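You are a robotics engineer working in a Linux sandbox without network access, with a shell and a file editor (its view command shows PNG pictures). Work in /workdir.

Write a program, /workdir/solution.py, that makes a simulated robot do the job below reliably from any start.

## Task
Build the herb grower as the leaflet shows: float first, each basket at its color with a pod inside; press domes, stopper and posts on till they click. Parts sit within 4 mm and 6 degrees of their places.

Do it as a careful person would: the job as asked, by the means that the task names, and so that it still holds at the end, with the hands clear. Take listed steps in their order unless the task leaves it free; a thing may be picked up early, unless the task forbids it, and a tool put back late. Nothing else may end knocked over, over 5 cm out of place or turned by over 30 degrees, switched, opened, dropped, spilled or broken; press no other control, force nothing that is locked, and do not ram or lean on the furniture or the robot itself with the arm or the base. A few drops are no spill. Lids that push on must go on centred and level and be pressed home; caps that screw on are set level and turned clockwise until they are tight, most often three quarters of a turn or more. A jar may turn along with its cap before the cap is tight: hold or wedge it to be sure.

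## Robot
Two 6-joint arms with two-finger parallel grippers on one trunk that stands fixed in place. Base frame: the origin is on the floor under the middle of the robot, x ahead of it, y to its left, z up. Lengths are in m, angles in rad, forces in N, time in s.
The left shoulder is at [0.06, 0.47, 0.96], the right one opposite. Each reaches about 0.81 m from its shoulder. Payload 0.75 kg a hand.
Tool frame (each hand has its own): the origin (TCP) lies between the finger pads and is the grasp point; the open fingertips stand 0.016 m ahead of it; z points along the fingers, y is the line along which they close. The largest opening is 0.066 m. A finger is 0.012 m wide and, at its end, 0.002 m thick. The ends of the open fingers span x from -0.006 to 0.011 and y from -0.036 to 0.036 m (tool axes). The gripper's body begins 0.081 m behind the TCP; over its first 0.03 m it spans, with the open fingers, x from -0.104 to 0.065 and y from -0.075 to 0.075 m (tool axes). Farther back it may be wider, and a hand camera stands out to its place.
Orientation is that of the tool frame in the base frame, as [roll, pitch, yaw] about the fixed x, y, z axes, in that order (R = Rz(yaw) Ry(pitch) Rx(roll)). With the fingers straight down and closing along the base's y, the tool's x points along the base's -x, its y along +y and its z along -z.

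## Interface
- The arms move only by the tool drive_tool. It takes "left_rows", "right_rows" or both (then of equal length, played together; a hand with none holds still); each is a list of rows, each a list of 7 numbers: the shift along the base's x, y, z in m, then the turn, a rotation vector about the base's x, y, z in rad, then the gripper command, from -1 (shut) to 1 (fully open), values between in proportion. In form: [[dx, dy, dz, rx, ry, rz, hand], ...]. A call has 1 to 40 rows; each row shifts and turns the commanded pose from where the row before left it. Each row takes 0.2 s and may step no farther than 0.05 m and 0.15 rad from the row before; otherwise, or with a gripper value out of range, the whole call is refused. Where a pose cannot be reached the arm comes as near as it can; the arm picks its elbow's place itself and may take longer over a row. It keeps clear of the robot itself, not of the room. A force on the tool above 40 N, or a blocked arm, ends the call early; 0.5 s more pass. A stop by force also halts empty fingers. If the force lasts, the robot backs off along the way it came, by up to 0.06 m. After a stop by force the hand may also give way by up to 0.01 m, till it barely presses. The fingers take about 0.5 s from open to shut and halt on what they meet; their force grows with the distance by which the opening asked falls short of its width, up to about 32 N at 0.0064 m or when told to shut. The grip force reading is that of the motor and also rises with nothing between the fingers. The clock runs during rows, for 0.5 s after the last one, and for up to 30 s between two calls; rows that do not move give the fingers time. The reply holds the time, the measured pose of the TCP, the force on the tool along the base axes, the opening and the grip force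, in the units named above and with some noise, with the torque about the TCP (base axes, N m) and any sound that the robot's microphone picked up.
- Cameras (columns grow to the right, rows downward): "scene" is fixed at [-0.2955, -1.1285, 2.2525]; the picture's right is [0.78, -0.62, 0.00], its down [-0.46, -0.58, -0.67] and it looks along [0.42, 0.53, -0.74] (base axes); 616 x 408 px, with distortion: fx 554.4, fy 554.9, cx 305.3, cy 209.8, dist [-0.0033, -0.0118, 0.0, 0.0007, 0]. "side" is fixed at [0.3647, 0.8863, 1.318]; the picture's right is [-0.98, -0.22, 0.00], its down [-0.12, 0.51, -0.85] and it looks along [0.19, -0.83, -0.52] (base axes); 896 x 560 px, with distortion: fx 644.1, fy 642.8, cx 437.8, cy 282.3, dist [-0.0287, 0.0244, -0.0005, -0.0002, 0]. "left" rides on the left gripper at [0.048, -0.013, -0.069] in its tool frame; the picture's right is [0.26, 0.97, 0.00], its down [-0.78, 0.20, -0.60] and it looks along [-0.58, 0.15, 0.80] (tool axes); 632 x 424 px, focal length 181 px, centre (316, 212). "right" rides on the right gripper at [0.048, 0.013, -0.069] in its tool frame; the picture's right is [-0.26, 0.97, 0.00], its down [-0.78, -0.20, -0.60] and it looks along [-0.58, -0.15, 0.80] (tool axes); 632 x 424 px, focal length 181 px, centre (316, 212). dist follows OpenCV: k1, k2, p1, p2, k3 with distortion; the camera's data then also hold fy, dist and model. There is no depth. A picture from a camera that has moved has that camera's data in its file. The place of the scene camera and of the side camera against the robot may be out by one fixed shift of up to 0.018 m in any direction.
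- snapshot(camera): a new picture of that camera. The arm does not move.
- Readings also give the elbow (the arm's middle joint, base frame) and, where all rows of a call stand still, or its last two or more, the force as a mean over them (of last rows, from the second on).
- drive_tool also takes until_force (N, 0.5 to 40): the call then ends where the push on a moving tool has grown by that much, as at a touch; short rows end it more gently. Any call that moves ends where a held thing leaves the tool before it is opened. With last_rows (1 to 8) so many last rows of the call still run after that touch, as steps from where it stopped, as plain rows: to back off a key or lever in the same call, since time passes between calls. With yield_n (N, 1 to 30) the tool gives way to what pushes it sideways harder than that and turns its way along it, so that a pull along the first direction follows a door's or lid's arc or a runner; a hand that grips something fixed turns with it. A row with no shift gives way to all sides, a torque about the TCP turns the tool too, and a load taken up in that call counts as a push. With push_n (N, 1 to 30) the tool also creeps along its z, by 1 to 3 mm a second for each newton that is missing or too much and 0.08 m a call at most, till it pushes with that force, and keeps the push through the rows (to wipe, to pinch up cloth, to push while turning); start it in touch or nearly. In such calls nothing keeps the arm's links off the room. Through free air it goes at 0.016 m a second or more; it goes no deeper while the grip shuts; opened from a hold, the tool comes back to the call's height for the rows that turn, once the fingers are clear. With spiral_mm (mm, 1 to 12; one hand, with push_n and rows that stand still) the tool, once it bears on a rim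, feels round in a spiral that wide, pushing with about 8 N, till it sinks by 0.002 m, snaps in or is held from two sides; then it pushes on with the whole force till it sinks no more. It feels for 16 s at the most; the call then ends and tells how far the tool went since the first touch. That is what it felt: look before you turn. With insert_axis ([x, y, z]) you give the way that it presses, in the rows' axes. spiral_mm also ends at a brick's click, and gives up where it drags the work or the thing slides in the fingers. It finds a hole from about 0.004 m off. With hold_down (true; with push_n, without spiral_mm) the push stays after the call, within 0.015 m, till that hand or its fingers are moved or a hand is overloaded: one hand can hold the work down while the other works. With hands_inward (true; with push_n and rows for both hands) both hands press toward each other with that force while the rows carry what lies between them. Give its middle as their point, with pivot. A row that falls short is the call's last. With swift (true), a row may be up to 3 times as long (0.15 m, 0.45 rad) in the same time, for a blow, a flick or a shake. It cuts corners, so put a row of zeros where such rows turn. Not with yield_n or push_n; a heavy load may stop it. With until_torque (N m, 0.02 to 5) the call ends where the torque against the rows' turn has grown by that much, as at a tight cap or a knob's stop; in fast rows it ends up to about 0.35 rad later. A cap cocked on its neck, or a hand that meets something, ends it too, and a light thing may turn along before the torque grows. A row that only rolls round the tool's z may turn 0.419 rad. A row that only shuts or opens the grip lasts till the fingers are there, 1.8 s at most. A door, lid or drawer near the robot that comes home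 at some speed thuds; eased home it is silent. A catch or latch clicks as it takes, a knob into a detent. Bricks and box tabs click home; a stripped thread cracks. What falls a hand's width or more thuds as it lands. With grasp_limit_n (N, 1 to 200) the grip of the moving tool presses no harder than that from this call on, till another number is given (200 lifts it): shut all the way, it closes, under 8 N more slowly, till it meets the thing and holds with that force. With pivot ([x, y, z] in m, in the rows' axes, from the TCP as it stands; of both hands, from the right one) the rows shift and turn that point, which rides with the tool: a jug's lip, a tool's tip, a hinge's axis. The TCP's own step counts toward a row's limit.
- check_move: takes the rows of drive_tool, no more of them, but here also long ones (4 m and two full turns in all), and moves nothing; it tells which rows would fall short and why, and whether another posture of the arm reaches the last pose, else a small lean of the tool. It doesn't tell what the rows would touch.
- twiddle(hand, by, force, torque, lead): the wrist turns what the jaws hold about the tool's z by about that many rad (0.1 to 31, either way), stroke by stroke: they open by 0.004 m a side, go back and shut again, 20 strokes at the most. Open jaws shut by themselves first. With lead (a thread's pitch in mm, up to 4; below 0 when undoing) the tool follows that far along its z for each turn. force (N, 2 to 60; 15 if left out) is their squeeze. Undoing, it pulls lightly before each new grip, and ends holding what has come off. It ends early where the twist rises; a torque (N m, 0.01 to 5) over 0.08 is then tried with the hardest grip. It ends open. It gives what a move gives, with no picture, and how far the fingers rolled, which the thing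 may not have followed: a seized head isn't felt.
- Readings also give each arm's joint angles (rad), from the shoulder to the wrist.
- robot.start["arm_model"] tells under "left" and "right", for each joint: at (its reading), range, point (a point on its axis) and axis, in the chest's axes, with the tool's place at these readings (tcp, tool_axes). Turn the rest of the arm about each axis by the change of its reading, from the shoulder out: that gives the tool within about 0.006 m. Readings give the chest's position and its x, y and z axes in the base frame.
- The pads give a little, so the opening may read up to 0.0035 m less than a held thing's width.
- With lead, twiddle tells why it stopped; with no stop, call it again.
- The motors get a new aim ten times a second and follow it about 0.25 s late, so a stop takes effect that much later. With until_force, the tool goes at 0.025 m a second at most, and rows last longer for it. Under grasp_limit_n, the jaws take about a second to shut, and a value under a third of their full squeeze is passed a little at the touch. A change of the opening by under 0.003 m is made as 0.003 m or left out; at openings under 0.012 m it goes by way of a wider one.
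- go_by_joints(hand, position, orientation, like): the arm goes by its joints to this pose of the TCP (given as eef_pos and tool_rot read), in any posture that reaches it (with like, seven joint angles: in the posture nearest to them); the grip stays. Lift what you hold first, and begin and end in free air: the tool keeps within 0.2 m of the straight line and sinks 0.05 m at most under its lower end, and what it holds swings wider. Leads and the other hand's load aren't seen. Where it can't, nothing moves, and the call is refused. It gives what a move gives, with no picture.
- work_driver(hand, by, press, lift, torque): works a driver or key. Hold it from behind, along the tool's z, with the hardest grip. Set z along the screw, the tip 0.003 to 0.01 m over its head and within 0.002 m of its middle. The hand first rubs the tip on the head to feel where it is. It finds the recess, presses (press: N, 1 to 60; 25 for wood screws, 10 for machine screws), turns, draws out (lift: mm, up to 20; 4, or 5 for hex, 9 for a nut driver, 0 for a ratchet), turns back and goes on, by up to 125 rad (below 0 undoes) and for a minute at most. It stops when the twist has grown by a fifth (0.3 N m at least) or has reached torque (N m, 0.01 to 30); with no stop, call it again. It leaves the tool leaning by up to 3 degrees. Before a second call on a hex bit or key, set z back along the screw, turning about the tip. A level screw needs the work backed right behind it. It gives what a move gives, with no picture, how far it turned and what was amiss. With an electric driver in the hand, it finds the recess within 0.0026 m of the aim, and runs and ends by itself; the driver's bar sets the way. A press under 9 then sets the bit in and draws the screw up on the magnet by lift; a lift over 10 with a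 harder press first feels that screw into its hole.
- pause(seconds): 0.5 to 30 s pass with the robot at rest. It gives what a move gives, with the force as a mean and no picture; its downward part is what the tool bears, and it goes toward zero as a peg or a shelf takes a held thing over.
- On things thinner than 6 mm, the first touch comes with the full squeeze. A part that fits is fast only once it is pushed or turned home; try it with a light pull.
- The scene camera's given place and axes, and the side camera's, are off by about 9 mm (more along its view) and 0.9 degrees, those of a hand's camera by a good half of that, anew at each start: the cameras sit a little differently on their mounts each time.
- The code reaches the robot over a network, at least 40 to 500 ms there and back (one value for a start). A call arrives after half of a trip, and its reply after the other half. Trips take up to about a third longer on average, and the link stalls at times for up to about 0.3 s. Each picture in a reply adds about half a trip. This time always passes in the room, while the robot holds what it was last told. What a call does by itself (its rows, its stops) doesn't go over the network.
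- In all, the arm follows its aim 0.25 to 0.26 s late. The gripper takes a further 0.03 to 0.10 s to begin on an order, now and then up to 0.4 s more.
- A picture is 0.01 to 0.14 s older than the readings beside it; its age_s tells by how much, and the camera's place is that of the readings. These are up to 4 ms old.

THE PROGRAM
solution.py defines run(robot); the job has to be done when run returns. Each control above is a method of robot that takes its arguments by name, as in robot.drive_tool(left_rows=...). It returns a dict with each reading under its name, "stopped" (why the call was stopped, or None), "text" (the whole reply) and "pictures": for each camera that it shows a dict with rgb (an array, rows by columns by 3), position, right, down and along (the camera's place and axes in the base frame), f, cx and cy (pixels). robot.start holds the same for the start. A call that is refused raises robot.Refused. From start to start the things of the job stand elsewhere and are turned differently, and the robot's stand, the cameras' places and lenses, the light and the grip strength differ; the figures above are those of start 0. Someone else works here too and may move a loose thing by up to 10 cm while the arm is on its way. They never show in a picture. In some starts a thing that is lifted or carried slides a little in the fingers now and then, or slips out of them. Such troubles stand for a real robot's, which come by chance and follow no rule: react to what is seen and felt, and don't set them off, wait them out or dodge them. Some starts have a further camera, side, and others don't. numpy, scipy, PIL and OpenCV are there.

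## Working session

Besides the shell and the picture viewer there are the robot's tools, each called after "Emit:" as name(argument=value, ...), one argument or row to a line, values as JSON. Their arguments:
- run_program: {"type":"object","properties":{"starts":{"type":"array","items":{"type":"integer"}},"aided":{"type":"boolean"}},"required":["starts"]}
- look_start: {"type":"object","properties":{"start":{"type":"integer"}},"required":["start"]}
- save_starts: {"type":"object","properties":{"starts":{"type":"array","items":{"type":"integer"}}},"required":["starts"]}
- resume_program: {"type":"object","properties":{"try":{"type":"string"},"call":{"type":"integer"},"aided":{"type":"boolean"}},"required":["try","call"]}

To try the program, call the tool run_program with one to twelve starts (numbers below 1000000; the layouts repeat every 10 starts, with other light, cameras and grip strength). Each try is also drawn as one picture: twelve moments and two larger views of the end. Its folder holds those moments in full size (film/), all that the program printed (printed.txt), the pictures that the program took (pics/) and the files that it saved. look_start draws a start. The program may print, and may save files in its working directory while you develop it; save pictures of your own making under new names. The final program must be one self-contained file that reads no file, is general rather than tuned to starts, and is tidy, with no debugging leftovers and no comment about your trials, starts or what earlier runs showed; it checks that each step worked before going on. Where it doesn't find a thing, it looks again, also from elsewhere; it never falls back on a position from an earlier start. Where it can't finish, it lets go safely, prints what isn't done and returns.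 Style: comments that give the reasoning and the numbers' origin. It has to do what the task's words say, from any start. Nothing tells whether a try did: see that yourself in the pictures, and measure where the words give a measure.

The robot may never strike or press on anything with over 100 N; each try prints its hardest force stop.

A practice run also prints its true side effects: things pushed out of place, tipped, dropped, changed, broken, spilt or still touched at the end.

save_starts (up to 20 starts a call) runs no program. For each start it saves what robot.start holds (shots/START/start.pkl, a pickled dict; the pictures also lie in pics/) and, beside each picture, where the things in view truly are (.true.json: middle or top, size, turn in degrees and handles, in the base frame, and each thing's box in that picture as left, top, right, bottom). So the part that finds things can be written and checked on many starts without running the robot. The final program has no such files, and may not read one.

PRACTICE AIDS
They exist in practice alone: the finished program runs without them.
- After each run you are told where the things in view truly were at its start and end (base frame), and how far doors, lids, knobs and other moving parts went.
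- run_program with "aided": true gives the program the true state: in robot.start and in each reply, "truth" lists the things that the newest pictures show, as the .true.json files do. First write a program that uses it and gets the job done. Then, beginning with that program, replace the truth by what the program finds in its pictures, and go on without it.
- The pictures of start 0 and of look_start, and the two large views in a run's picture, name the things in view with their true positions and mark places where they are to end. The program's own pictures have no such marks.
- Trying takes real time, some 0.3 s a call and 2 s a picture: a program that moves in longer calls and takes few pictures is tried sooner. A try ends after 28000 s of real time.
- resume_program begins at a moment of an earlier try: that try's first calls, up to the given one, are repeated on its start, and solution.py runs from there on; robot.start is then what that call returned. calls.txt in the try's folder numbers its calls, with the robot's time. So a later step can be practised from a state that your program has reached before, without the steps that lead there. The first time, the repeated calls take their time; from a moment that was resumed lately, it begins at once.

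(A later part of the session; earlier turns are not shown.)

```bash
cd /workdir && cat src/e_fit.py src/e_find.py src/f_room.py
```

```text
# ---------------------------------------------------------------- fitting shapes to pictures

def pull(view, thing, others, reach, shake):
    """How one picture's steps pull on a thing: the least-squares equations (6 x 7) for a step of its
    pose, then how many of its edges lie on a step, and how many should. Shake is how far the camera
    may be from its reckoned place."""
    points, planes = view.edges(thing, others)
    if len(points) < 5:
        return np.zeros((6, 7)), 0, 0
    # A step of reach beyond the first is a pixel, or 1.5 mm where that is more.
    wide = 1 + (reach - 1) * np.clip(1.5 * MM * view.f / np.median(view.project(points)[1]), 1, 4)
    off, sure, scale = view.steps_near(points, planes, wide)
    # Edge points less than 4 pixels apart share their errors and count as one.
    crowd = np.minimum(1, scale * 2.5 * MM / 4)
    weight = crowd * sure / (1 + (off / (0.6 * wide)) ** 2) / (0.5 ** 2 + (0.3 * MM * scale) ** 2)
    # Blur and round corners make a thing look up to a pixel larger or smaller all round, just as
    # if it were nearer or farther. That and the shake are each picture's own unknowns.
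    swell = planes @ unit(points.mean(0) - view.eye)
    swell *= (0.7 + 0.2 * MM * scale) / max(swell.std(), 1e-3)
    J = np.c_[scale[:, None] * np.c_[planes, np.cross(points - thing.pose[:3, 3], planes)], off]
    own = np.c_[scale[:, None] * planes * shake, swell]
    mixed = own.T @ (weight[:, None] * J)
    A = J.T @ (weight[:, None] * J) - mixed.T @ np.linalg.solve(own.T @ (weight[:, None] * own) + np.eye(4), mixed)
    return A[:6], (crowd * sure * (np.abs(off) < 0.8 + 0.4 * MM * scale)).sum(), crowd.sum()


def fit(thing, views, spread, others=(), reaches=(4, 3, 2, 1.5, 1, 1), shake=0.5 * MM):
    """Moves a thing till its edges lie on the pictures' steps, and returns the share of them that do.
    The spread says how far it may be from where it was: a matrix whose columns are such steps."""
    start, x = thing.pose, np.zeros(spread.shape[1])            # in units of the spread
    for reach in reaches:
        A, found, sought = map(sum, zip((np.zeros((6, 7)), 0, 5), *(pull(view, thing, others, reach, shake) for view in views)))
        x -= np.linalg.solve(spread.T @ A[:, :6] @ spread + np.eye(len(x)), x - spread.T @ A[:, 6])
        thing.pose = nudged(start, spread @ x)
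    return found / sought


def fit_post(post, views, spread, others=(), shake=0.5 * MM):
    """Fits a post, and returns a score and the share of its edges that fit. Its long sides fit however
    far it slides or tips toward the camera, so the edges of its lower pin, its foot and its tip count extra."""
    score = edges = fit(post, views, spread, others, (3, 2, 1.5, 1, 1), shake)
    for view in views:
        points, planes = view.edges(post, others)
        if len(points):
            off, sure, scale = view.steps_near(points, planes, 1)
            good = sure ** 2 * np.exp(-(off / (0.8 + 0.2 * MM * scale)) ** 2)
            part = np.digitize(carry(inverse(post.pose), points)[:, 2] / MM, (POST_PIN + 0.5, 50, 171))
            score += np.bincount(part, good, 4) / (np.bincount(part, None, 4) + 2) @ (1, 0.4, 0, 0.7) / len(views)
    return score, edges


# ---------------------------------------------------------------- finding things

CELL = 3 * MM


def white_of(views):
    """What a camera makes of white: the brightest 3 % of its pixels show the trough, lamp or leaflet.
    The cast is taken from those that are not overexposed."""
    def brightest(colours):
        return hue_of(np.median(colours[colours.min(1) >= np.percentile(colours.min(1), 97)], 0))

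    colours = np.vstack([view.rgb[view.clear > 0][::7] for view in views])
    return np.append(brightest(colours[colours.max(1) < 245])[:2], brightest(colours)[2])


def paints_of(views, tray):
    """The paints as the camera that took these pictures sees them. A dome differs from the tray by less
    than white can be judged, so once the small tray is found, both are reckoned from its own colour."""
    paints, white = np.float32(list(PAINTS.values())), white_of(views)
    paints[:, :3] += white
    if tray.pose is not None:
        points, colours = carry(tray.pose, grid((-0.15, -0.05), (0.15, 0.115), 8 * MM, 8 * MM).reshape(-1, 3)), []
        for view in views:
            pixels, depth = view.project(points)
            colours += list(view.at(view.rgb, pixels[(view.at(view.clear, pixels) > 0) & (depth > 0.03) & (depth < 0.45)]))
        if len(colours) > 100:
            paints[np.isin(list(PAINTS), ["grey", "clear"]), :3] += np.median(hue_of(colours), 0) - white - LIT_TRAY
    return paints


def votes(views, paints, points):
    """For each point, the share of the pictures that show one of the paints there; near ones count more."""
    agree, total = 0, 0.3
    for view in views:
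        pixels, depth = view.project(points)
        weight = view.at(view.clear, pixels) * (depth > 0.03) * 0.3 / np.maximum(norm(points - view.eye), 0.2)
        agree, total = agree + weight * view.at(view.shows(paints), pixels), total + weight
    return agree / total


def grid(low, high, z, cell=CELL):
    x, y = np.meshgrid(np.arange(low[0], high[0], cell), np.arange(low[1], high[1], cell), indexing="ij")
    return np.stack([x, y, 0 * x + z], -1)


def stencil(thing, z):
    """A level cut through a thing: above 0 within its outline, below 0 in a band around it."""
    half = CELL * np.ceil(thing.shape.radius / CELL + 5)
    solid = thing.distance(grid((-half, -half), (half + CELL / 2,) * 2, z)) < 1 * MM
    inside = np.zeros(solid.shape, np.uint8)
    cv2.drawContours(inside, cv2.findContours(np.uint8(solid), cv2.RETR_EXTERNAL, cv2.CHAIN_APPROX_NONE)[0], -1, 1, -1)
    away = cv2.distanceTransform(1 - inside, cv2.DIST_L2, 5)
    band = (away > 1) & (away < 5.5)
    return np.float32(inside / max(inside.sum(), 1) - band / max(band.sum(), 1))


def guesses(thing, views, table, low, high, places, rivals=()):
    """Poses at which the thing's outline holds much of its paint and little lies around it. Rivals are
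    other things of that paint; none is made within 2 cm of them or behind one that leans."""
    shape, ways, scores = thing.shape, [], []
    for lean, support in shape.rests:
        model = thing.at(shape.resting((table + support) * UP, lean))
        if shape.round:
            heights = table + support + np.ptp(carry(model.pose, shape.skin)[:, 2]) * np.array([0.3, 0.6, 0.88])
        else:
            heights = table + support + np.array([1 * MM, shape.solids[0].top - 1 * MM])
        layers = [(np.float32(votes(views, thing.paints, grid(low, high, z))), stencil(model, z)) for z in heights]
        yaws = np.arange(0.0, 360, 4 if not shape.round else 15 if np.sin(lean) > 0.1 else 360)
        ways.append(np.array([shape.resting(support * UP, lean, yaw * DEG) for yaw in yaws]))
        scores.append(np.array([np.mean([matched(share, cut, yaw) for share, cut in layers], 0) for yaw in yaws]))
    spots, found = grid(low, high, table), []
    best = np.max([own.max(0) for own in scores], 0)
    for rival in rivals:
        off = carry(inverse(rival.pose), spots) - rival.shape.middle
        best[(np.abs(off) < rival.shape.box[1] - rival.shape.middle + 0.02)[..., :2].all(-1)] = 0
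    for _ in range(places):
        if best.max() < 0.05:
            break
        apart = 0.7 * min(shape.radius, 0.045) if shape.round else 0.07
        near = norm(spots - spots[np.unravel_index(best.argmax(), best.shape)]) < apart
        best[near] = 0
        # Paint tells poorly which end is which, so each way of resting there gets its chance.
        for own_ways, own in zip(ways, scores):
            here = own[:, near]
            way, spot = np.unravel_index(np.argsort(-here, axis=None)[:60 * len(here)], here.shape)
            poses = shifted(own_ways[way], spots[near][spot])
            merit = here[way, spot] - (overhang(thing, poses, views) if shape.round else 0)
            for _ in range(4 if shape.round else 2):
                if np.isfinite(merit.max()):
                    found.append(poses[merit.argmax()])
                    axis = 2 if shape.round else 0
                    merit[poses[:, :3, axis] @ found[-1][:3, axis] > np.cos(25 * DEG if shape.round else 1.5)] = -np.inf
    return found


def matched(share, cut, yaw, border=cv2.BORDER_REPLICATE):
    """A map filtered with a turned stencil. Paint that reaches the map's border goes on beyond it, as the floor's does."""
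    turned = cv2.warpAffine(cut, cv2.getRotationMatrix2D((len(cut) // 2,) * 2, yaw, 1), cut.shape)
    return cv2.filter2D(share, -1, turned, borderType=border)


def overhang(thing, poses, views):
    """How far the thing would stick out of its paint at each pose, in mm on average. Only the table's
    paint is surely behind it; any other may be something in front, and counts half."""
    points = carry(poses, thing.shape.skin[::len(thing.shape.skin) // 50 + 1])
    near, total = showing(thing.at(poses[0]), views)[:8], 0
    for view in near:
        pixels, depth = view.project(points)
        away = cv2.distanceTransform(np.uint8(~view.shows(thing.paints)), cv2.DIST_L2, 3)
        off = np.minimum(view.at(away, pixels) * depth / view.f / MM, 5) * view.at(view.clear, pixels)
        total += (off * (0.5 + 0.5 * view.at(view.shows(["table"]), pixels))).mean(1) / len(near)
    return total


def spread(thing, shift, height, lean, yaw):
    """How far a thing may be off (mm and degrees), turning about its middle; a post about its foot."""
    S = np.diag([shift * MM, shift * MM, height * MM, lean * DEG, lean * DEG, yaw * DEG])
    if thing.shape is not POST or lean_of(thing.pose) > 30 * DEG:
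        S[:3, 3:] = np.cross(S[3:, 3:].T, thing.pose[:3, 3] - thing.middle).T
    return S


def likeness(thing, views, others):
    """How well the thing's outline and the patch of its paint overlap in the pictures, 0 to 1."""
    if not thing.paints:
        return 0.3              # bare metal mirrors its surroundings; its edges alone have to tell
    radius, paints = thing.shape.radius, thing.paints
    trays = [other.distance(thing.middle[None], 1)[0] for other in others if other.shape in (SMALL_TRAY, LARGE_TRAY)]
    if thing.shape.clear and trays and min(trays) > 0.03:
        paints = paints + ["grey"]          # on anything darker than the tray a dome looks like the tray
    across, depths = np.linspace(-1.15, 1.15, 15) * radius, np.arange(-radius, radius, 3 * MM)
    both, either = 0, 5
    for view in views:
        sight = unit(thing.middle - view.eye)
        u = unit(np.cross(sight, view.camera[:3, 1] + view.camera[:3, 0]))
        points = (thing.middle + across[:, None, None] * u + across[:, None] * np.cross(sight, u)).reshape(-1, 3)
        pixels, depth = view.project(points)
        seen = (view.at(view.clear, pixels) > 0) & (depth > 0.03)
        if seen.any():
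            walk = points[seen, None] + depths[:, None] * unit(points[seen] - view.eye)[:, None]
            solid = thing.distance(walk, 0) < 0
            covered, painted = solid.any(1), view.at(view.shows(paints), pixels[seen])
            first = np.where(covered[:, None], walk[np.arange(len(walk)), solid.argmax(1)], points[seen])
            counts = view.unhidden(first, others)
            both, either = both + (covered & painted)[counts].sum(), either + (covered | painted)[counts].sum()
    return both / either


def showing(thing, views):
    """The pictures that show some of the thing, the nearest first."""
    points = carry(thing.pose, thing.shape.skin)
    views = [view for view in views if view.at(view.clear, view.project(points)[0]).mean() > (0.3 if thing.shape.round else 0.12)]
    return sorted(views, key=lambda view: norm(view.eye - thing.middle))


def ranked(thing, poses, views, others, rough=True):
    """The thing fitted from each of the poses, as (score, edges, paint, thing), the best first."""
    trials = []
    for T in poses:
        trial = thing.at(T)
        near = showing(trial, views)[:12]
        if trial.shape.round:
            loose = spread(trial, 5, 4, 4, 10) if 0.5 < lean_of(T) < 2.6 else spread(trial, 6, 6, 3, 3)
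            edges = fit(trial, near, loose, others, (4, 3, 2, 1.5, 1))
        else:
            # Reaching far, a fit would use height and lean to put two parallel edges on one step.
            if rough:
                fit(trial, near, spread(trial, 6, 0.2, 0.02, 3), others, (6, 5, 4, 3, 2))
            edges = fit(trial, near, spread(trial, 3, 1.5, 0.4, 1.5), others, (2, 2, 1.5, 1, 1))
        paint = likeness(trial, near, others)
        skin = carry(trial.pose, trial.shape.skin) + 4 * MM * UP          # clear of what it stands on
        # Where pictures leave it open, a thing is rather as it was than not, and rather not upside down.
        belief = 1.12 if T is thing.pose else 0.88 if lean_of(T) > 2.6 else 1
        if not any((other.distance(skin) < -2 * MM).mean() > 0.15
                   or other.shape is trial.shape and norm(other.middle - trial.middle) < 14 * MM for other in others):
            trials.append((belief * edges * (paint + 0.2), edges, paint, trial))
    return sorted(trials, key=lambda trial: -trial[0])


def tipped(thing):
    """Poses of a standing thing that leans, as on a tray's edge or a seat's rim."""
    return [pose(thing.middle, turn(2, heading) @ turn(1, lean * DEG)) @ pose(-thing.shape.middle)
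            for lean in (14, 28) for heading in HEADINGS[::3]]


def on_edge(thing, others):
    """Whether a small thing stands partly on a tray and partly beside it."""
    trays = [other for other in others if other.shape in (SMALL_TRAY, LARGE_TRAY)]
    return any(abs(tray.shape.solids[0].section(x, y)) < thing.shape.box[1, 0] and z < thing.shape.middle[2] + 0.02
               for tray in trays for x, y, z in [place(inverse(tray.pose), thing.middle)])


def second_thoughts(thing, trials, views, others):
    """A fit stays near where it began, so unless nearly all edges were found the best trial is tried again.
    A standing thing is tipped, if there is a reason why it might lean. A long thing is slid along its long
    edges, which fit anywhere, and then, as long as that helps, moved each way by the 5 mm between its edges."""
    def tried(poses, rough):
        return sorted(trials + ranked(trials[0][3], poses, views, others, rough), key=lambda trial: -trial[0])

    if not trials or trials[0][1] > 0.8:
        return trials
    best = trials[0][3]
    if best.shape.round:
        may_lean = lean_of(best.pose) < 40 * DEG and best.shape is not POST and (thing.askew or on_edge(best, others))
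        return tried(tipped(best) if may_lean else [], True)
    trials = tried([best.pose @ pose([side * far * MM, 0, 0]) for far in (0, 12, 25, 38, 51) for side in (1, -1)][1:], True)
    kicks = [(5, 0, 0, 0, 0, 0), (0, 4, 0, 0, 0, 0), (0, 0, 0, 0, 0, 2)]
    if best.shape in (DECK, LAMP):              # these may lie askew on their seats
        kicks += [(0, 0, 6, 0, 0, 0), (0, 0, 0, 4, 0, 0), (0, 0, 0, 10, 0, 0), (0, 0, 0, 0, 2.5, 0), (0, 0, 0, 0, 6, 0)]
    kicks = nudged(pose(), np.vstack([np.zeros(6), kicks, np.negative(kicks)]) * np.repeat([MM, DEG], 3))
    for _ in range(4):
        before, T = trials[0][1], trials[0][3].pose
        if best.shape is TROUGH and thing.pose is not None:
            T = pose([*T[:2, 3], thing.pose[2, 3]], turn(2, heading_of(T)))
        if before < 0.85:
            trials = tried(T @ kicks, False)
        if trials[0][1] < before + 0.02:
            break
    return trials


def lying_posts(views, room, post, low, high):
    """A post mirrors what is round it, so a lying one is found by its two long sides alone: in the
    pictures laid flat at the height of its axis, on the table, on a tray or across a tray's edge."""
    cell, found = 1.5 * MM, []
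    sides = np.zeros((2, 101, 101), np.float32)
    sides[0, 5:-5, 45], sides[1, 5:-5, 55] = 1 / 91, 1 / 91
    for height in room.table + np.array([7.4, 11.4, 15.4]) * MM:
        spots, runs, total = grid(low, high, height, cell), 0, 0.3
        for view in views:
            pixels, depth = view.project(spots)
            flat = cv2.remap(view.tone, np.float32(pixels), None, cv2.INTER_LINEAR)
            step = cv2.Sobel(flat, -1, 0, 1) + 1j * cv2.Sobel(flat, -1, 1, 0)
            weight = view.at(view.clear, pixels) * (depth > 0.03) * (0.2 / norm(spots - view.eye)) ** 2
            # Squared, a step's direction is the same from dark to light as from light to dark.
            runs, total = runs + weight * (step ** 2).sum(-1) / ((np.abs(step) ** 2).sum(-1) + 0.3 ** 2), total + weight
        runs *= (room.distance(spots + 3 * MM * UP, [post]) > 1 * MM) / total
        for yaw in range(0, 180, 3):
            along = np.float32(-(runs * np.exp(-2j * yaw * DEG)).real)
            both = np.minimum(*(matched(along, side, yaw, cv2.BORDER_CONSTANT) for side in sides))
            found.append((both.max(), spots.reshape(-1, 3)[both.argmax()], yaw * DEG))
    return [pose(spot, turn(2, yaw) @ turn(1, 90 * DEG)) @ pose(slide * MM * UP - POST.middle)
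            for _, spot, yaw in sorted(found, key=lambda one: -one[0])[:10] for slide in range(-24, 25, 8)]


def black_end_up(post, views):
    """A post's pose, turned end over end if its top pin, which is black, seems to be the paler one."""
    pins = carry(post.pose, np.array([[5, 9, 13], [162, 166, 170]]).reshape(-1, 1) * MM * UP)
    foot, top = sum(view.at(view.tone, view.project(pins)[0]).reshape(2, -1).mean(1) for view in showing(post, views)[:5])
    return post.pose if top < foot else post.pose @ pose(176 * MM * UP, turn(0, np.pi))


def leaflet_guesses(views, table):
    """Poses of the leaning card at which it is white just inside its foot and sides, and not just outside."""
    x, y, yaw = (a.ravel() for a in np.meshgrid(np.arange(0.6, 1, 0.012), np.arange(-0.3, 0.45, 0.024), np.arange(-42, 43, 6) * DEG))
    poses = pose(np.c_[x, y, 0 * x + table], turn(2, yaw) @ turn(1, -61 * DEG))
    rim = [[(inward, y, 0) for y in np.linspace(-180, 180, 9)]
           + [(x, side * (211 - inward), 0) for x in (40, 110, 180) for side in (1, -1)] for inward in (12, -12)]
    inside, outside = (votes(views, ["white"], carry(poses, np.array(points) * MM)).mean(1) for points in rim)
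    return poses[np.argsort(outside - inside)[:3]]


# ---------------------------------------------------------------- moving among things

TABLE = 0.74                # the worktop's nominal height; it is measured again after the survey
HEADINGS = np.arange(-180, 180, 15) * DEG


def hand_spheres(opening, side):
    """The hand as spheres in the tool frame (rows of x, y, z and radius), from its outline in pictures."""
    rows = []
    for z in (15, 12, 8, 3, -3, -10, -19, -30, -44, -61):
        radius = np.interp(z, (-72, -40, 16), (12, 9.5, 1))
        back, front = np.interp(z, (-40, 16), (-23, -1.5)), np.interp(z, (-40, 16), (28, 6.5))
        rows += [(x, y * (opening / MM / 2 + radius), z, radius)
                 for x in np.linspace(back + radius, front - radius, 3) for y in (1, -1)]
    rows += [(x, y * (opening / MM / 2 + 24), z, 13) for x in (-4, 12) for y in (1, -1) for z in (-49, -66)]
    rows += [(x, y, -85, 14) for x in (-10, 13) for y in range(-63, 64, 21)]            # the fingers' rail
    rows += [(52, -13 * side, -80, 18), (35, -13 * side, -100, 20)]                     # camera
    rows += [(x, y, -115, 24) for x in (-102, -80, -50) for y in (-8, 8)]               # bracket
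    rows += [(-15, 0, z, 32) for z in (-120, -150, -180, -205)]                         # motor and wrist
    return np.array(rows) * MM


class Room:
    """What stands on the table, and the ways round it."""

    def __init__(self):
        self.table = TABLE
        self.things = []
        self.work = []          # the trough and what is mounted on it
        self.stands = []        # the seats that can hold a post upright

    def move_work(self, before, after):
        for thing in self.work:
            thing.pose = after @ inverse(before) @ thing.pose

    def distance(self, points, without=(), table=True):
        """Distances from points to the nearest thing, good up to 5 cm."""
        flat = points.reshape(-1, 3)
        distance = flat[:, 2] - self.table if table else np.ones(len(flat))
        for thing in self.things:
            if thing not in without:
                near = norm(flat - thing.middle) < thing.shape.radius + 0.05
                if near.any():
                    distance[near] = np.minimum(distance[near], thing.distance(flat[near], 0.05))
        return distance.reshape(points.shape[:-1])

    def clearance(self, arm, q, opening, without=(), loaded=False, table=True):
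        """The least distance of the arm, and if loaded of what it holds, from all else."""
        T, joints, _ = arm.links(q)
        spheres = hand_spheres(opening, arm.side)
        if loaded and arm.held:
            spheres = np.vstack([spheres, np.c_[carry(arm.hold, arm.held.shape.skin), 0 * arm.held.shape.skin[:, 0]]])
        share = np.linspace(0, 1, 6)[:, None]
        forearm = joints[..., 2:3, :] * share + joints[..., 3:4, :] * (1 - share)
        points = np.concatenate([carry(T, spheres[:, :3]), forearm], -2)
        return (self.distance(points, [*without, arm.held], table) - np.r_[spheres[:, 3], [0.035] * 6]).min(-1)

    def way(self, arm, goal, opening):
        """Paths from where the arm is to joint angles: the shortest that keeps 15 mm from everything.
        Where it must, the hand rises, and draws in toward the shoulder to be able to."""
        def raised(q, height, inward):
            T = arm.fk(q)
            home = unit((arm.shoulder - T[:3, 3]) * [1, 1, 0])
            options = arm.ik(shifted(T, max(0, height - T[2, 3]) * UP + home * (inward + np.arange(0, 0.2, 0.01))[:, None]))
            return options[np.argmax(arm.slack(options) > 0)]

        ends = self.clearance(arm, np.array([arm.q, goal]), opening, loaded=True)
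        best, best_score = None, -np.inf
        for inward, height in itertools.product((0, 0.06, 0.14), self.table + np.arange(0, 0.38, 0.04)):
            up, down = raised(arm.q, height, inward), raised(goal, height, inward)
            paths = [arm.line(arm.fk(up)), arm.swing(down, up), arm.line(arm.fk(goal), arm.fk(down))]
            q = np.vstack(paths)
            if arm.slack(q).min() < min(0, arm.slack(arm.q)) - 0.03 or np.abs(np.diff(q, axis=0)).max() > 0.2:
                continue
            # Near its ends a way need not be freer than they are.
            tcp = arm.fk(q)[:, :3, 3]
            wanted = np.minimum(15 * MM, (ends - 1.5 * MM + 0.2 * norm(tcp[:, None] - tcp[[0, -1]])).min(1))
            spare = min(0, (self.clearance(arm, q, opening, loaded=True) - wanted).min())
            score = 100 * spare - norm(np.diff(tcp, axis=0)).sum()
            if score > best_score:
                best, best_score, best_spare = [path for path in paths if len(path) > 1] or paths[-1:], score, spare
            if spare == 0:
                break
        if best is None or best_spare < -6 * MM:
            raise Trouble(f"there is no free way for the {arm.name} arm")
        return best

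    def travel(self, arm, target):
        # Empty fingers take the opening last asked for as they set out.
        paths = self.way(arm, arm.ik(target), arm.opening if arm.held else (arm.grip + 1) / 2 * FULL_OPENING)
        stop = arm.follow(*paths, pace=0.03 if arm.held else 0.045)
        if stop:
            raise Trouble(f"the {arm.name} arm was stopped on its way ({stop})")

    def lookouts(self, arm, point, distance):
        """Tool poses that show a point in the clear top of the picture from about a distance."""
        heading, tilt, far = (a.ravel() for a in np.meshgrid(HEADINGS, np.arange(-15, 50, 15) * DEG, distance * np.array([1, 1.3])))
        R = tool_axes(heading, tilt)
        sight = R @ arm.stated_mount[:3, :3] @ unit(np.array([0, -0.62, 1]))
        T = pose(point - far[:, None] * sight - R @ arm.stated_mount[:3, 3], R)
        keep = arm.slack(arm.ik(T)) > 0.03
        keep[keep] = self.clearance(arm, arm.ik(T[keep]), arm.opening, loaded=True) > 0.025
        return T[keep], sight[keep], far[keep]

    def in_sight(self, arm, T, thing):
        """The points of a thing's edges that a picture from a tool pose would show."""
        others = [other.at(T @ arm.hold) if other is arm.held else other for other in self.things]
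        return arm.imagine(T).edges(thing, others)[0]

    def look_at(self, arm, thing, distance, earlier=()):
        """A picture that shows much of a thing, from a side that the earlier pictures did not show."""
        T, sight, far = self.lookouts(arm, thing.middle, distance)
        if not len(T):
            raise Trouble(f"the {arm.name} hand cannot look at the {thing.name}")
        score = -0.12 * np.abs(arm.ik(T) - arm.q).max(-1) - 3 * far - 0.3 * norm(sight[:, :2])
        if earlier:
            score += np.min([norm(sight - unit(thing.middle - view.eye)) + 0.15 * norm(T[:, :3, 0] - view.tool[:3, 0])
                             for view in earlier], axis=0)
        best = np.argsort(-score)[:30 if thing.shape.round else 90]
        shown = np.array([len(self.in_sight(arm, T[k], thing)) for k in best])
        self.travel(arm, T[best[np.argmax(score[best] + (1 if thing.shape.round else 3) * shown / (shown.max() + 1))]])
        return arm.look()
```

```bash
cd /workdir && grep -n "=====\|TROUBLE" runs/018_start324/out.txt | tail -30 | cut -c1-150; cat dev/tr.py | head -40; cat dev/x6.py
```

```text
54:204 ===== float
95:288 ===== deck
127:364 ===== purple basket
182:485 ===== red basket
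238:627 ===== green basket
293:749 ===== yellow basket
370:932 ===== pod in the green basket
421:1055 ===== pod in the purple basket
473:1181 ===== pod in the yellow basket
524:1296 ===== pod in the red basket
574:1412 ===== dome on the green basket
653:1566 ===== dome on the purple basket
703:1672 ===== dome on the yellow basket
777:1843 ===== dome on the red basket
828:1959 ===== stopper
851:2008 ===== post
882:2073 ===== post
915:2136 TROUBLE the trough is not where it was
925:2168 TROUBLE the trough is not where it was
935:2205 TROUBLE the trough is not in its place
942:2216 TROUBLE the trough is not in its place
949:2228 TROUBLE the trough is not in its place
956:2239 TROUBLE the trough is not in its place
963:2252 TROUBLE the trough is not in its place
970:2263 TROUBLE the trough is not in its place
977:2275 TROUBLE the trough is not in its place
984:2290 TROUBLE the trough is not in its place
# trace: out.txt lines interleaved with the truth of a thing relative to a base. tr.py RUN t0 t1 thing base [grep]
import sys,re; sys.path.insert(0,'/workdir'); import util, numpy as np
def trace(run,t0,t1,name,base,pat='',near=None):
    d='/workdir/runs/'+run; L=util.calls(d); t=0; T={}
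    for nm,kw,rep in L:
        t=rep.get('time_s',t)
        if rep.get('truth'): T[round(t)]=rep['truth']
    for l in open(d+'/out.txt'):
        m=re.match(r'(\d+) ',l)
        if not m or not t0<=int(m[1])<=t1 or not re.search(pat,l): continue
        tr=T.get(int(m[1]),[]); B=[x for x in tr if base in x['name']]; A=[x for x in tr if name in x['name']]; s=''
        if A and B:
            a,b=min(((a,b) for a in A for b in B),key=lambda p:np.linalg.norm(np.subtract(p[0]['centre'],p[1]['centre'])+(1 if near is None else 0)*0)) if near is None else (min(A,key=lambda a:np.linalg.norm(np.subtract(a['centre'][:2],near))),B[0])
            y=np.radians(b['yaw']); v=np.subtract(a['centre'],b['centre'])*1000; c,sn=np.cos(y),np.sin(y)
            s=f"TRUE {c*v[0]+sn*v[1]:.1f} {-sn*v[0]+c*v[1]:.1f} {v[2]:.0f} yaw {(a['yaw']-b['yaw']+180)%360-180:.0f} tilt {a['tilt']} z{[round(z*1000) for z in a['foot_top_z']]}" if name in('deck','lamp') else f"TRUE {v.round()} tilt {a['tilt']} at {np.round(np.array(a['centre'])*1000)}"
        print(l.strip()[:125],' ',s)
if __name__=='__main__':
    a=sys.argv; trace(a[1],int(a[2]),int(a[3]),a[4],a[5],a[6] if len(a)>6 else '',eval(a[7]) if len(a)>7 else None)
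import re,glob,sys,numpy as np
num=lambda s:[float(x) for x in re.findall(r'-?\d+\.?\d*',s)]
R=[]
for d in sorted(glob.glob('/workdir/runs/01[678]_start*')):
    if d.endswith('016_start206'): continue
    L=open(d+'/out.txt').read().split('\n'); post=False; cur=None; first=False
    for i,l in enumerate(L):
        if '=====' in l: post=l.endswith('post')
        if not post: continue
        w=l.split()+['']*3
        if w[1]=='shut': first=True
        if 'in hand post 2' in l: h=num(l)
        if w[1]=='above': cur=dict(low=[],press=[],snap=False,tilt=float(l.split()[-1]),h=h,d=d[-11:],t=w[0],first=first); first=False
        if cur is None: continue
        if w[1]=='lower': cur['low'].append(float(w[3]))
        if w[1]=='press': v=num(l); cur['press'].append(v[4])
        if 'snap' in l: cur['snap']=True
        if w[1]=='short': R.append(cur); cur=None
A=np.array([[r['h'][4],r['h'][6],r['h'][5],r['low'][-1],r['snap'],r['tilt'],r['h'][2]] for r in R if r['first']])
np.set_printoptions(precision=1,suppress=True,linewidth=200)
print(len(A),'slide',np.sort(A[:,0])); print('swing',np.sort(A[:,1]))
for r in sorted(R,key=lambda r:-r['low'][-1])[:22]: print(r['d'],r['t'],r['first'],'tilt',int(r['tilt']),'score',r['h'][2],'slide',r['h'][4],'swing',r['h'][6],'low',r['low'],r['press'],r['snap'])
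print(np.corrcoef(A[:,0],A[:,1])[0,1])
```

```bash
cd /workdir && cat src/g_plan.py src/dev_log.py
```

```text
# ---------------------------------------------------------------- planning

LIFT = 0.055                # a straight lift that frees any part from its rack, cup or socket
CARRY = 0.8                 # the cost of one more pick and place; a tilt of 40 degrees costs 1
SEAT_COUNTS = 2.5           # a tilt weighs more at the seat, where a millimetre matters


def strain(arm, T, lift=LIFT):
    """How awkward tool poses are for the arm, the lift from them included; infinite out of reach.
    With the elbow bent by less than 1 rad, the hand's height begins to scatter from call to call."""
    near = norm(T[..., :3, 3] - HAND * T[..., :3, 2] - arm.shoulder) < norm(UPPER_ARM) + FOREARM
    slack, elbow, q = np.zeros(near.shape), np.zeros(near.shape), arm.ik(T[near])
    slack[near], elbow[near] = np.minimum(arm.slack(q), arm.slack(arm.ik(shifted(T[near], lift * UP)))), q[:, 2]
    tilt = np.arccos(np.clip(-T[..., 2, 2], -1, 1))
    return np.where(slack > 0, (tilt / (40 * DEG)) ** 2 + 4 * np.maximum(0.15 - slack, 0) + 0.7 * np.maximum(1 - elbow, 0), np.inf)


def tool_poses(shape, poses, grasps):
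    """The tool's pose for each pose of a thing, each grasp, and each turn that leaves the thing the same."""
    turns = pose(R=turn(2, HEADINGS if shape.round else [0.0]))
    return np.asarray(poses)[:, None, None] @ (turns @ np.array([grasp.pose for grasp in grasps])[:, None])


class Move:
    """A pick or a placing: the arm, its grasp, the tool's pose, and the cost of the whole route."""

    def __init__(self, arm, grasp, tool, cost, last):
        self.arm, self.grasp, self.tool, self.cost, self.last = arm, grasp, tool, cost, last


class Planner:
    """Neither arm reaches everything, and a grasp that suits a lying part does not suit its seat. So a
    part may be set down on the way and taken anew, also by the other arm."""

    def __init__(self, room, arms):
        self.room, self.arms, self.chance = room, arms, np.random.default_rng(0)

    @property
    def trays(self):
        return [thing for thing in self.room.things if thing.shape in (SMALL_TRAY, LARGE_TRAY)]

    def on_table(self, points, margin):
        """The table is sure to be under the trays and between them."""
        sides = ConvexHull(np.vstack([carry(tray.pose, tray.shape.skin)[:, :2] for tray in self.trays])).equations
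        return (points[..., :2] @ sides[:, :2].T + sides[:, 2]).max(-1) < -margin

    def rests(self, thing):
        """Free, level places for a thing, standing and, unless it stands already, lying."""
        shape, room = thing.shape, self.room
        spots = grid((0.25, -0.6), (0.75, 0.6), room.table, 0.016).reshape(-1, 3)
        spots = spots[self.on_table(spots, 0.005)]
        ways = [] if shape is POST else [(0, 0, 1)]             # a post would topple off its pin
        if lean_of(thing.pose) > 30 * DEG or shape is POST:
            ways += [(lean, yaw, 9) for lean, _ in shape.rests[1:2] if lean < 2 for yaw in HEADINGS[::3]]
        if not shape.round:
            ways = [(0, yaw, 9) for yaw in HEADINGS[::2]]
        poses = []
        for lean, yaw, every in ways:
            skin = carry(shape.resting(0 * UP, lean, yaw), shape.skin[::len(shape.skin) // 40 + 1])
            foot = spots[::every, None] + (skin + 8 * MM * unit(skin * [1, 1, 0])) * [1, 1, 0]
            on_tray = np.any([tray.distance(foot + 4 * MM * UP) < 0 for tray in self.trays], axis=0)
            level = spots[::every] + 8 * MM * UP * on_tray[:, :1]
            raised = level[:, None] + np.maximum(skin, [-1, -1, 12 * MM])
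            free = (on_tray.all(1) | ~on_tray.any(1)) & (room.distance(raised, [thing]).min(1) > 10 * MM)
            poses += [shape.resting(spot, lean, yaw) for spot in level[free]]
        return poses

    def crowding(self, arm, T, opening, thing):
        """How near the open hand comes to other things at tool poses and on its way down to them.
        The fingertips are meant to end close above the support, so they need room only higher up."""
        heights, wanted = np.array([2, 6, 20, LIFT / MM]) * MM, np.array([1, 8, 12, 12]) * MM
        clearance = self.room.clearance(arm, arm.ik(shifted(T[:, None], heights[:, None] * UP)), opening, [thing])
        return np.where(clearance.min(1) > -2.5 * MM, 1.5 * np.maximum(1 - clearance / wanted, 0).max(1), np.inf)

    def next_move(self, thing, goal):
        """The first move of the cheapest route to the goal: the pick, or if the thing is in a hand, the placing."""
        holder = next((arm for arm in self.arms if arm.held is thing), None)
        grasps = thing.shape.grasps + ([Grasp(inverse(holder.hold), 0, holder.took.grasp.opening)] if holder else [])
        poses = [thing.pose, goal] + self.rests(thing)
        tools = tool_poses(thing.shape, poses, grasps)
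        # Costs by place, arm, grasp and turn.
        costs = np.stack([strain(arm, tools) for arm in self.arms], 1) + np.array([grasp.cost for grasp in grasps])[:, None]
        costs[1] *= SEAT_COUNTS
        costs[0] += 0.4 * np.array([not thing.seen_by(arm) for arm in self.arms])[:, None, None]
        costs[np.isnan(costs)] = np.inf
        checked = np.zeros(costs.shape[:3], bool)
        if holder:
            own = self.arms.index(holder), -1
            placing = costs[(slice(None), *own)].copy()
            if np.isinf(placing[1]).all():      # it has shifted in the fingers, and half the lift will have to do
                placing[1] = SEAT_COUNTS * strain(holder, tools[1, -1], LIFT / 2)
            costs[0], costs[:, :, -1], checked[0] = np.inf, np.inf, True
            costs[(slice(None), *own)], costs[(0, *own)] = placing, 0
            costs[(1, *own)] += np.inf if thing.askew else 0
        # Telling what the hand would touch is slow, so it is done only along the best route so far.
        while True:
            route, total = cheapest(costs.min(-1) + 0.15 * ~checked)
            if not route:
                raise Trouble(f"no arm can take the {thing.name} to its place")
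            todo = [step for step in route if not checked[step]]
            if not todo:
                n, a, k = step = route[1 if holder else 0]
                return Move(self.arms[a], grasps[k], tools[n, k, costs[step].argmin()], total, route[1][0] == 1)
            for n, a, k in todo:
                some = np.isfinite(costs[n, a, k])
                costs[n, a, k, some] += self.crowding(self.arms[a], tools[n, k, some], grasps[k].opening, thing)
                checked[n, a, k] = True

    def improvise(self, thing, arm):
        """A pick for a round thing that no usual grasp gets at, by a random search that narrows down on
        the best. The fingers may stand askew to its axis, since they square it as they close."""
        outward = np.arctan2(*(thing.middle - arm.shoulder)[1::-1]) / DEG
        # A height on the axis, where that lies in the tool frame, heading, tilt, roll, and the opening.
        # The axis stays midway between the fingers, or the first to touch would roll the thing out of reach.
        low = np.array([5, -1, -1.5, 9, outward - 45, 0, -100, 20])
        high = np.array([thing.shape.height / MM - 4, 6, 1.5, 16, outward + 45, 65, 100, 66])
        x = self.chance.uniform(low, high, (20000, 8))
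        for narrowing in 0.08 * 0.85 ** np.arange(14):
            x[:, 7] = np.round(x[:, 7] / 3) * 3
            R = tool_axes(x[:, 4] * DEG, x[:, 5] * DEG) @ turn(2, x[:, 6] * DEG)
            T = pose(carry(thing.pose, x[:, :1] * MM * UP) - (R @ x[:, 1:4, None])[..., 0] * MM, R)
            skew, awkward = np.abs(R[:, :, 1] @ thing.pose[:3, 2]), strain(arm, T)
            room = np.full(len(x), -np.inf)
            for opening in np.unique(x[:, 7]):
                some = np.isfinite(awkward) & (skew < 0.45) & (x[:, 7] == opening)
                if some.any():
                    room[some] = np.min([self.room.clearance(arm, arm.ik(shifted(T[some], height * UP)), opening * MM)
                                         for height in (0.5 * MM, 20 * MM)], axis=0) / MM
            best = np.argsort(awkward + 3 * skew + 0.5 * x[:, 3] - np.minimum(room, 3.5))[:60]
            T, room, opening = T[best[0]], room[best[0]], x[best[0], 7] * MM
            x = np.vstack([x[best], np.repeat(x[best], 25, 0) + self.chance.normal(size=(1500, 8)) * (high - low) * narrowing])
            x = np.clip(x, low, high)
        say('improvise', thing.name, x[0].round(0), round(room, 1))  #dev
        return Move(arm, Grasp(inverse(thing.pose) @ T, None, opening), T, 10, False) if room > -2 else None

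    def pick(self, thing, goal):
        try:
            return self.next_move(thing, goal)
        except Trouble:
            if not thing.shape.round:
                raise
        for arm in sorted(self.arms, key=lambda arm: norm(arm.shoulder - thing.middle)):
            move = self.improvise(thing, arm)
            if move:
                return move
        raise Trouble(f"no hand can get at the {thing.name}")

    def rolling(self, basket, arm):
        """A lying basket's pose once it has rolled 60 degrees round its cone's tip toward an arm, and the
        poses of the float that pushes it near its foot: 5 mm above the table, and at first 8 mm away."""
        tip, along = place(basket.pose, CONE_TIP * MM * UP), unit(basket.pose[:3, 2] * [1, 1, 0])
        side = np.sign(np.cross(along, arm.shoulder - tip)[2])
        turns = pose(tip, turn(2, side * np.linspace(0, 68, 18) * DEG)) @ pose(-tip)
        beside = place(basket.pose, 15 * MM * UP) - side * 34 * MM * np.cross(UP, along)
        return turns[-3] @ basket.pose, pose(place(turns, [*beside[:2], self.room.table + 5 * MM]))

    def pushing(self, thing):
        """The handiest way to press on a thing."""
        pushes = thing.shape.pushes
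        tools = tool_poses(thing.shape, [thing.pose], pushes)[0]
        costs = np.array([strain(arm, tools) + 1.5 * norm(arm.tcp - thing.middle) for arm in self.arms])
        for arm, own in zip(self.arms, costs):
            some = np.isfinite(own)
            if some.any():
                own[some] += (self.crowding(arm, tools[some], pushes[0].opening, thing)
                              + 0.03 * np.abs(arm.ik(tools[some]) - arm.q).max(-1))
        a, k, n = np.unravel_index(costs.argmin(), costs.shape)
        if np.isinf(costs[a, k, n]):
            raise Trouble(f"no hand can press on the {thing.name}")
        return Move(self.arms[a], pushes[k], tools[k, n], costs[a, k, n], True)

    def better_place(self, trough, loads):
        """Where to drag the trough so that the long parts, which stay in one hand, reach it with little
        tilt (the small ones lie between these). Loads are such parts, each with its seat's pose in the
        trough's frame. None if the trough stands well."""
        steps = np.array([(x, y, 0, 0, 0, yaw) for yaw in np.arange(-60, 61, 15) * DEG
                          for x, y, _ in grid((-0.16, -0.16), (0.161, 0.161), 0, 0.02).reshape(-1, 3)])
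        effort = 15 * norm(steps[:, :3]) + 1.5 * np.abs(steps[:, 5])
        steps, effort = steps[np.argsort(effort)], np.sort(effort)
        # It needs room all along its way; overhanging the trays' line by 5 cm it still stands safely.
        foot = trough.shape.skin[trough.shape.skin[:, 2] < 5 * MM][::2]
        keep = self.on_table(carry(nudged(trough.pose, steps), foot[::4]), -0.05).all(1)
        for share in (1, 0.75, 0.5, 0.25):
            way = carry(nudged(trough.pose, share * steps[keep]), foot)
            keep[keep] = self.room.distance(way, self.room.work, table=False).min(1) > 0.012 * share
        keep[0] = True
        places, worst = nudged(trough.pose, steps[keep]), 0
        for thing, seat in loads:
            grasps = [grasp for grasp in thing.shape.grasps if grasp.pose[2, 2] < -0.45]
            tools = tool_poses(thing.shape, [thing.pose, *places @ seat], grasps)
            costs = [strain(arm, tools).min(-1) + [grasp.cost for grasp in grasps] for arm in self.arms]
            worst = np.maximum(worst, np.min([(cost[0] + SEAT_COUNTS * cost[1:]).min(-1) for cost in costs], axis=0))
        best = np.argmin(worst + effort[keep])
        say('pull? worst', worst[0], worst[best], steps[keep][best] * [1000, 1000, 0, 0, 0, 1 / DEG])  #dev
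        return places[best] if worst[0] > 3 and best > 0 else None

    def wall_pinch(self, trough, goal):
        """Where to take the trough to drag it to a goal. Pulled at r and moving by v it turns by
        (r x v) / k^2, where k is about 85 mm, the mean reach of its foot; that should be the turn wanted."""
        tools = tool_poses(TROUGH, [trough.pose, goal], TROUGH.grasps)[:, :, 0]
        step, k = gap(trough.pose, goal), 0.085
        astray = np.cross(tools[0, :, :3, 3] - trough.middle, step[:3])[:, 2] - k ** 2 * step[5]
        costs = np.array([strain(arm, tools).sum(0) for arm in self.arms]) + 30 * np.abs(astray) / np.hypot(norm(step[:3]), k * step[5])
        for arm, own in zip(self.arms, costs):
            own[np.abs(np.diff(arm.ik(tools), axis=0)).max((0, 2)) > 2] = np.inf        # the wrist would have to unwind
            some = np.isfinite(own)
            if some.any():
                own[some] += self.crowding(arm, tools[0, some], TROUGH.grasps[0].opening, trough)
        a, g = np.unravel_index(costs.argmin(), costs.shape)
        if np.isinf(costs[a, g]):
            raise Trouble("no hand reaches the trough")
        say('pinch', self.arms[a].name, costs[a, g], astray[g] / k ** 2 / DEG, TROUGH.grasps[g].pose[:3, 3] * 1000)  #dev
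        return Move(self.arms[a], TROUGH.grasps[g], tools[0, g], costs[a, g], False)


def cheapest(costs):
    """The cheapest route from place 0 to place 1 with up to five picks, as the
    (place, arm, grasp) of each pick and placing, and its cost."""
    flat = costs.reshape(len(costs), -1)
    left = np.where(np.arange(len(flat)) == 1, 0, np.inf)
    for _ in range(5):
        left[0] = np.inf
        after = flat + left[:, None]
        before = flat + after.min(0) + CARRY
        left = np.minimum(left, before.min(1))
    route, n = [], 0
    while np.isfinite(left[0]) and left[n] > 0:
        hold = before[n].argmin()
        route += [(m, *np.unravel_index(hold, costs.shape[1:])) for m in (n, after[:, hold].argmin())]
        n = route[-1][0]
    return route, left[0]


import pickle as _pickle, time as _time
np.set_printoptions(precision=1,suppress=True,linewidth=220)
_D={}
def say(*a):
    if 'out' not in _D: _D['out']=open('out.txt','w')
    print(f"{_D.get('t',0):.0f}",*[round(float(x),2) if isinstance(x,(float,np.floating)) else x for x in a],file=_D['out'],flush=True)
def note(tag,view,things,room):
    if 'notes' not in _D: _D['notes']=open('notes.pkl','wb')
    say(f'  [{_D["pics"]}]',tag)
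    _pickle.dump(dict(tag=tag,pic=_D['pics'],t=_D['t'],errors=view.arm.errors,paints=view.arm.paints,read=view.read,things=[(t.name,t.pose) for t in things],room=[(t.name,t.pose) for t in room.things],table=room.table),_D['notes']); _D['notes'].flush()
class Log:
    def __init__(s,robot):
        s.r=robot; s.start=robot.start; s.Refused=robot.Refused; s.f=open('log.pkl','wb'); s.n=0; s.put('start',{},robot.start); _D['pics']=-1
    def put(s,name,kw,r):
        r=dict(r); r['pictures']={c:{k:v for k,v in p.items() if k!='rgb'} for c,p in r.get('pictures',{}).items()}; r['wall']=_time.time(); r['cpu']=_time.process_time()
        _pickle.dump((name,kw,r),s.f); s.f.flush(); _D['t']=r.get('time_s',_D.get('t',0))
        if name=='snapshot': _D['pics']+=1
        extra=[l for l in r.get('text','').split('\n') if name not in('start','snapshot') and l and not l.startswith(('time_s','left_','right_','chest','left joints allow','right joints allow','stops so far'))]
        if extra: say('   !',s.n,' | '.join(extra)[:300])
    def __getattr__(s,name):
        def f(**kw):
            r=getattr(s.r,name)(**kw); s.n+=1; s.put(name,kw,r); return r
        return f
```

```bash
cd /workdir && sed -n 882,950p runs/018_start324/out.txt | cut -c1-200
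```

```text
2073 ===== post
2081 confirm large tray 0.92 1 [-0.3 -0.3 -0.9] [0.  0.  0.2]
2081 find post False 2.16 0.89 [630.7 367.  748.1] [-0.1  0.  57.3]
2081   [219] inspect
2081   [219] inspect
2081 pick post left 1.02
2092 confirm post 0.85 0.3 [-0.3 -0.1 -0.1] [ 0.2 -0.1  0.2]
2092   [220] hover
2097 down [ 0.7 -0.4  0.5  2.7 -3.2 -2.5] tilt 10.24
2099 shut post 13.4 14.8 33.2 [ 0.9 -0.5  0.5  4.3 -4.5 -3.2]
2101 in hand post 1 2.34 0.86 -0.91 [-0.1  0.3 -0. ] w 13.4
2101   [221] held
2101 picked post askew False False -1.4 0.86
2101 place post left True 0.94
2106   [222] backdrop
2111 in hand post 2 2.33 0.9 -0.43 [-0.1  0.3 -0.1] w 13.4
2111   [223] held
2111 confirm deck 0.92 1 [ 0.  -0.2  0.1] [ 0.   0.  -0.3]
2111 confirm trough 0.88 1 [ 0.2 -0.7  0. ] [0.  0.  0.5]
2111   [223] line up
2114 above (0, 0) [ 0.6  0.3 23.5  3.2  2.1 -2.9] tilt 9.37
2116 lower 12.0 13.23 [ 0.8  0.5 13.2 -3.3 -2.  -2.3] [0.1, 0.8, 4.1]
2117 lower 4.5 9.78 [ 1.3 -0.1  9.8 -5.5 -5.7 -3.1] [3.2, -2.5, 10.4]
2118 lower 4.5 9.45 [ 1.3 -0.1  9.4 -3.9 -4.5 -3.1] [3.4, -2.7, 9.8]
2120 press 4.8 [-0.5  0.3 -2.3  1.4  1.3  0.6] [3.2, -3.1, 10.6] 13.4
2121 press 9.6 [ -3.3  -2.4  -4.5 -10.7  15.6   4.2] [4.2, -4.5, 19.2] 13.4
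2124 press 14.4 [ -6.2  -4.  -12.2 -13.8  36.    9.7] [-0.9, 1.7, 17.5] 13.4
2125 short -3.07 [ -5.1  -4.4  -3.  -19.   33.    7.1]
2132   [224] backdrop
2136 in hand post 2 1.06 0.65 -1.1 [ -2.4 -10.1  -0.2] w 13.4
2136   [225] held
2136 confirm deck 0.38 1 [-2.   2.  -0.3] [-0.  -0.   1.1]
2136   [225] work gone
2136 TROUBLE the trough is not where it was
2149 locate deck 0.58 0.39 lean 7.09 [491.  150.8 817.2] [-53.9 -16.8   7.2]
2149   [227] inspect
2149   [227] inspect
2149 place post left True 1.42
2163   [228] backdrop
2168 in hand post 2 1.7 0.81 -3.93 [ 0.1 -9.2  0. ] w 13.4
2168   [229] held
2168 confirm deck 0.41 1 [-1.4 -2.8 -0.3] [-2.7  3.9 -1.5]
2168   [229] work gone
2168 TROUBLE the trough is not where it was
2186 locate deck 0.65 0.42 lean 6.55 [490.5 149.1 815.4] [-0.6 -1.7 -1.9]
2186   [231] inspect
2186   [231] inspect
2186 place post left True 1.36
2199   [232] backdrop
2205 in hand post 2 1.84 0.85 -4.43 [-0.  -9.4  0. ] w 13.4
2205   [233] held
2205 confirm deck 0.72 1 [ 2.2 -0.7  0.1] [ 2.6 -3.9  0.8]
2205 confirm trough 0.35 1 [ 0.   0.3 -0. ] [ 2.   1.  -0.6]
2205 TROUBLE the trough is not in its place
2208 place post left True 1.37
2212   [234] backdrop
2216 in hand post 2 1.53 0.72 2.85 [-0.4 -9.6 -0. ] w 13.4
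2216   [235] held
2216 confirm deck 0.65 1 [ 0.9  1.  -0. ] [ 0.3 -1.8  0.4]
2216 confirm trough 0.37 1 [-0.2 -0.4 -0. ] [ 0.6 -1.3 -0.4]
2216 TROUBLE the trough is not in its place
2219 place post left True 1.38
2223   [236] backdrop
2228 in hand post 2 1.61 0.72 3.09 [-0.2 -9.4  0.1] w 13.4
2228   [237] held
2228 confirm deck 0.65 1 [ 0.2 -0.1 -0.3] [ 0.1  0.1 -0. ]
2228 confirm trough 0.35 1 [ 0.  -0.6 -0. ] [-1.7 -1.2 -1. ]
2228 TROUBLE the trough is not in its place
2231 place post left True 1.37
```

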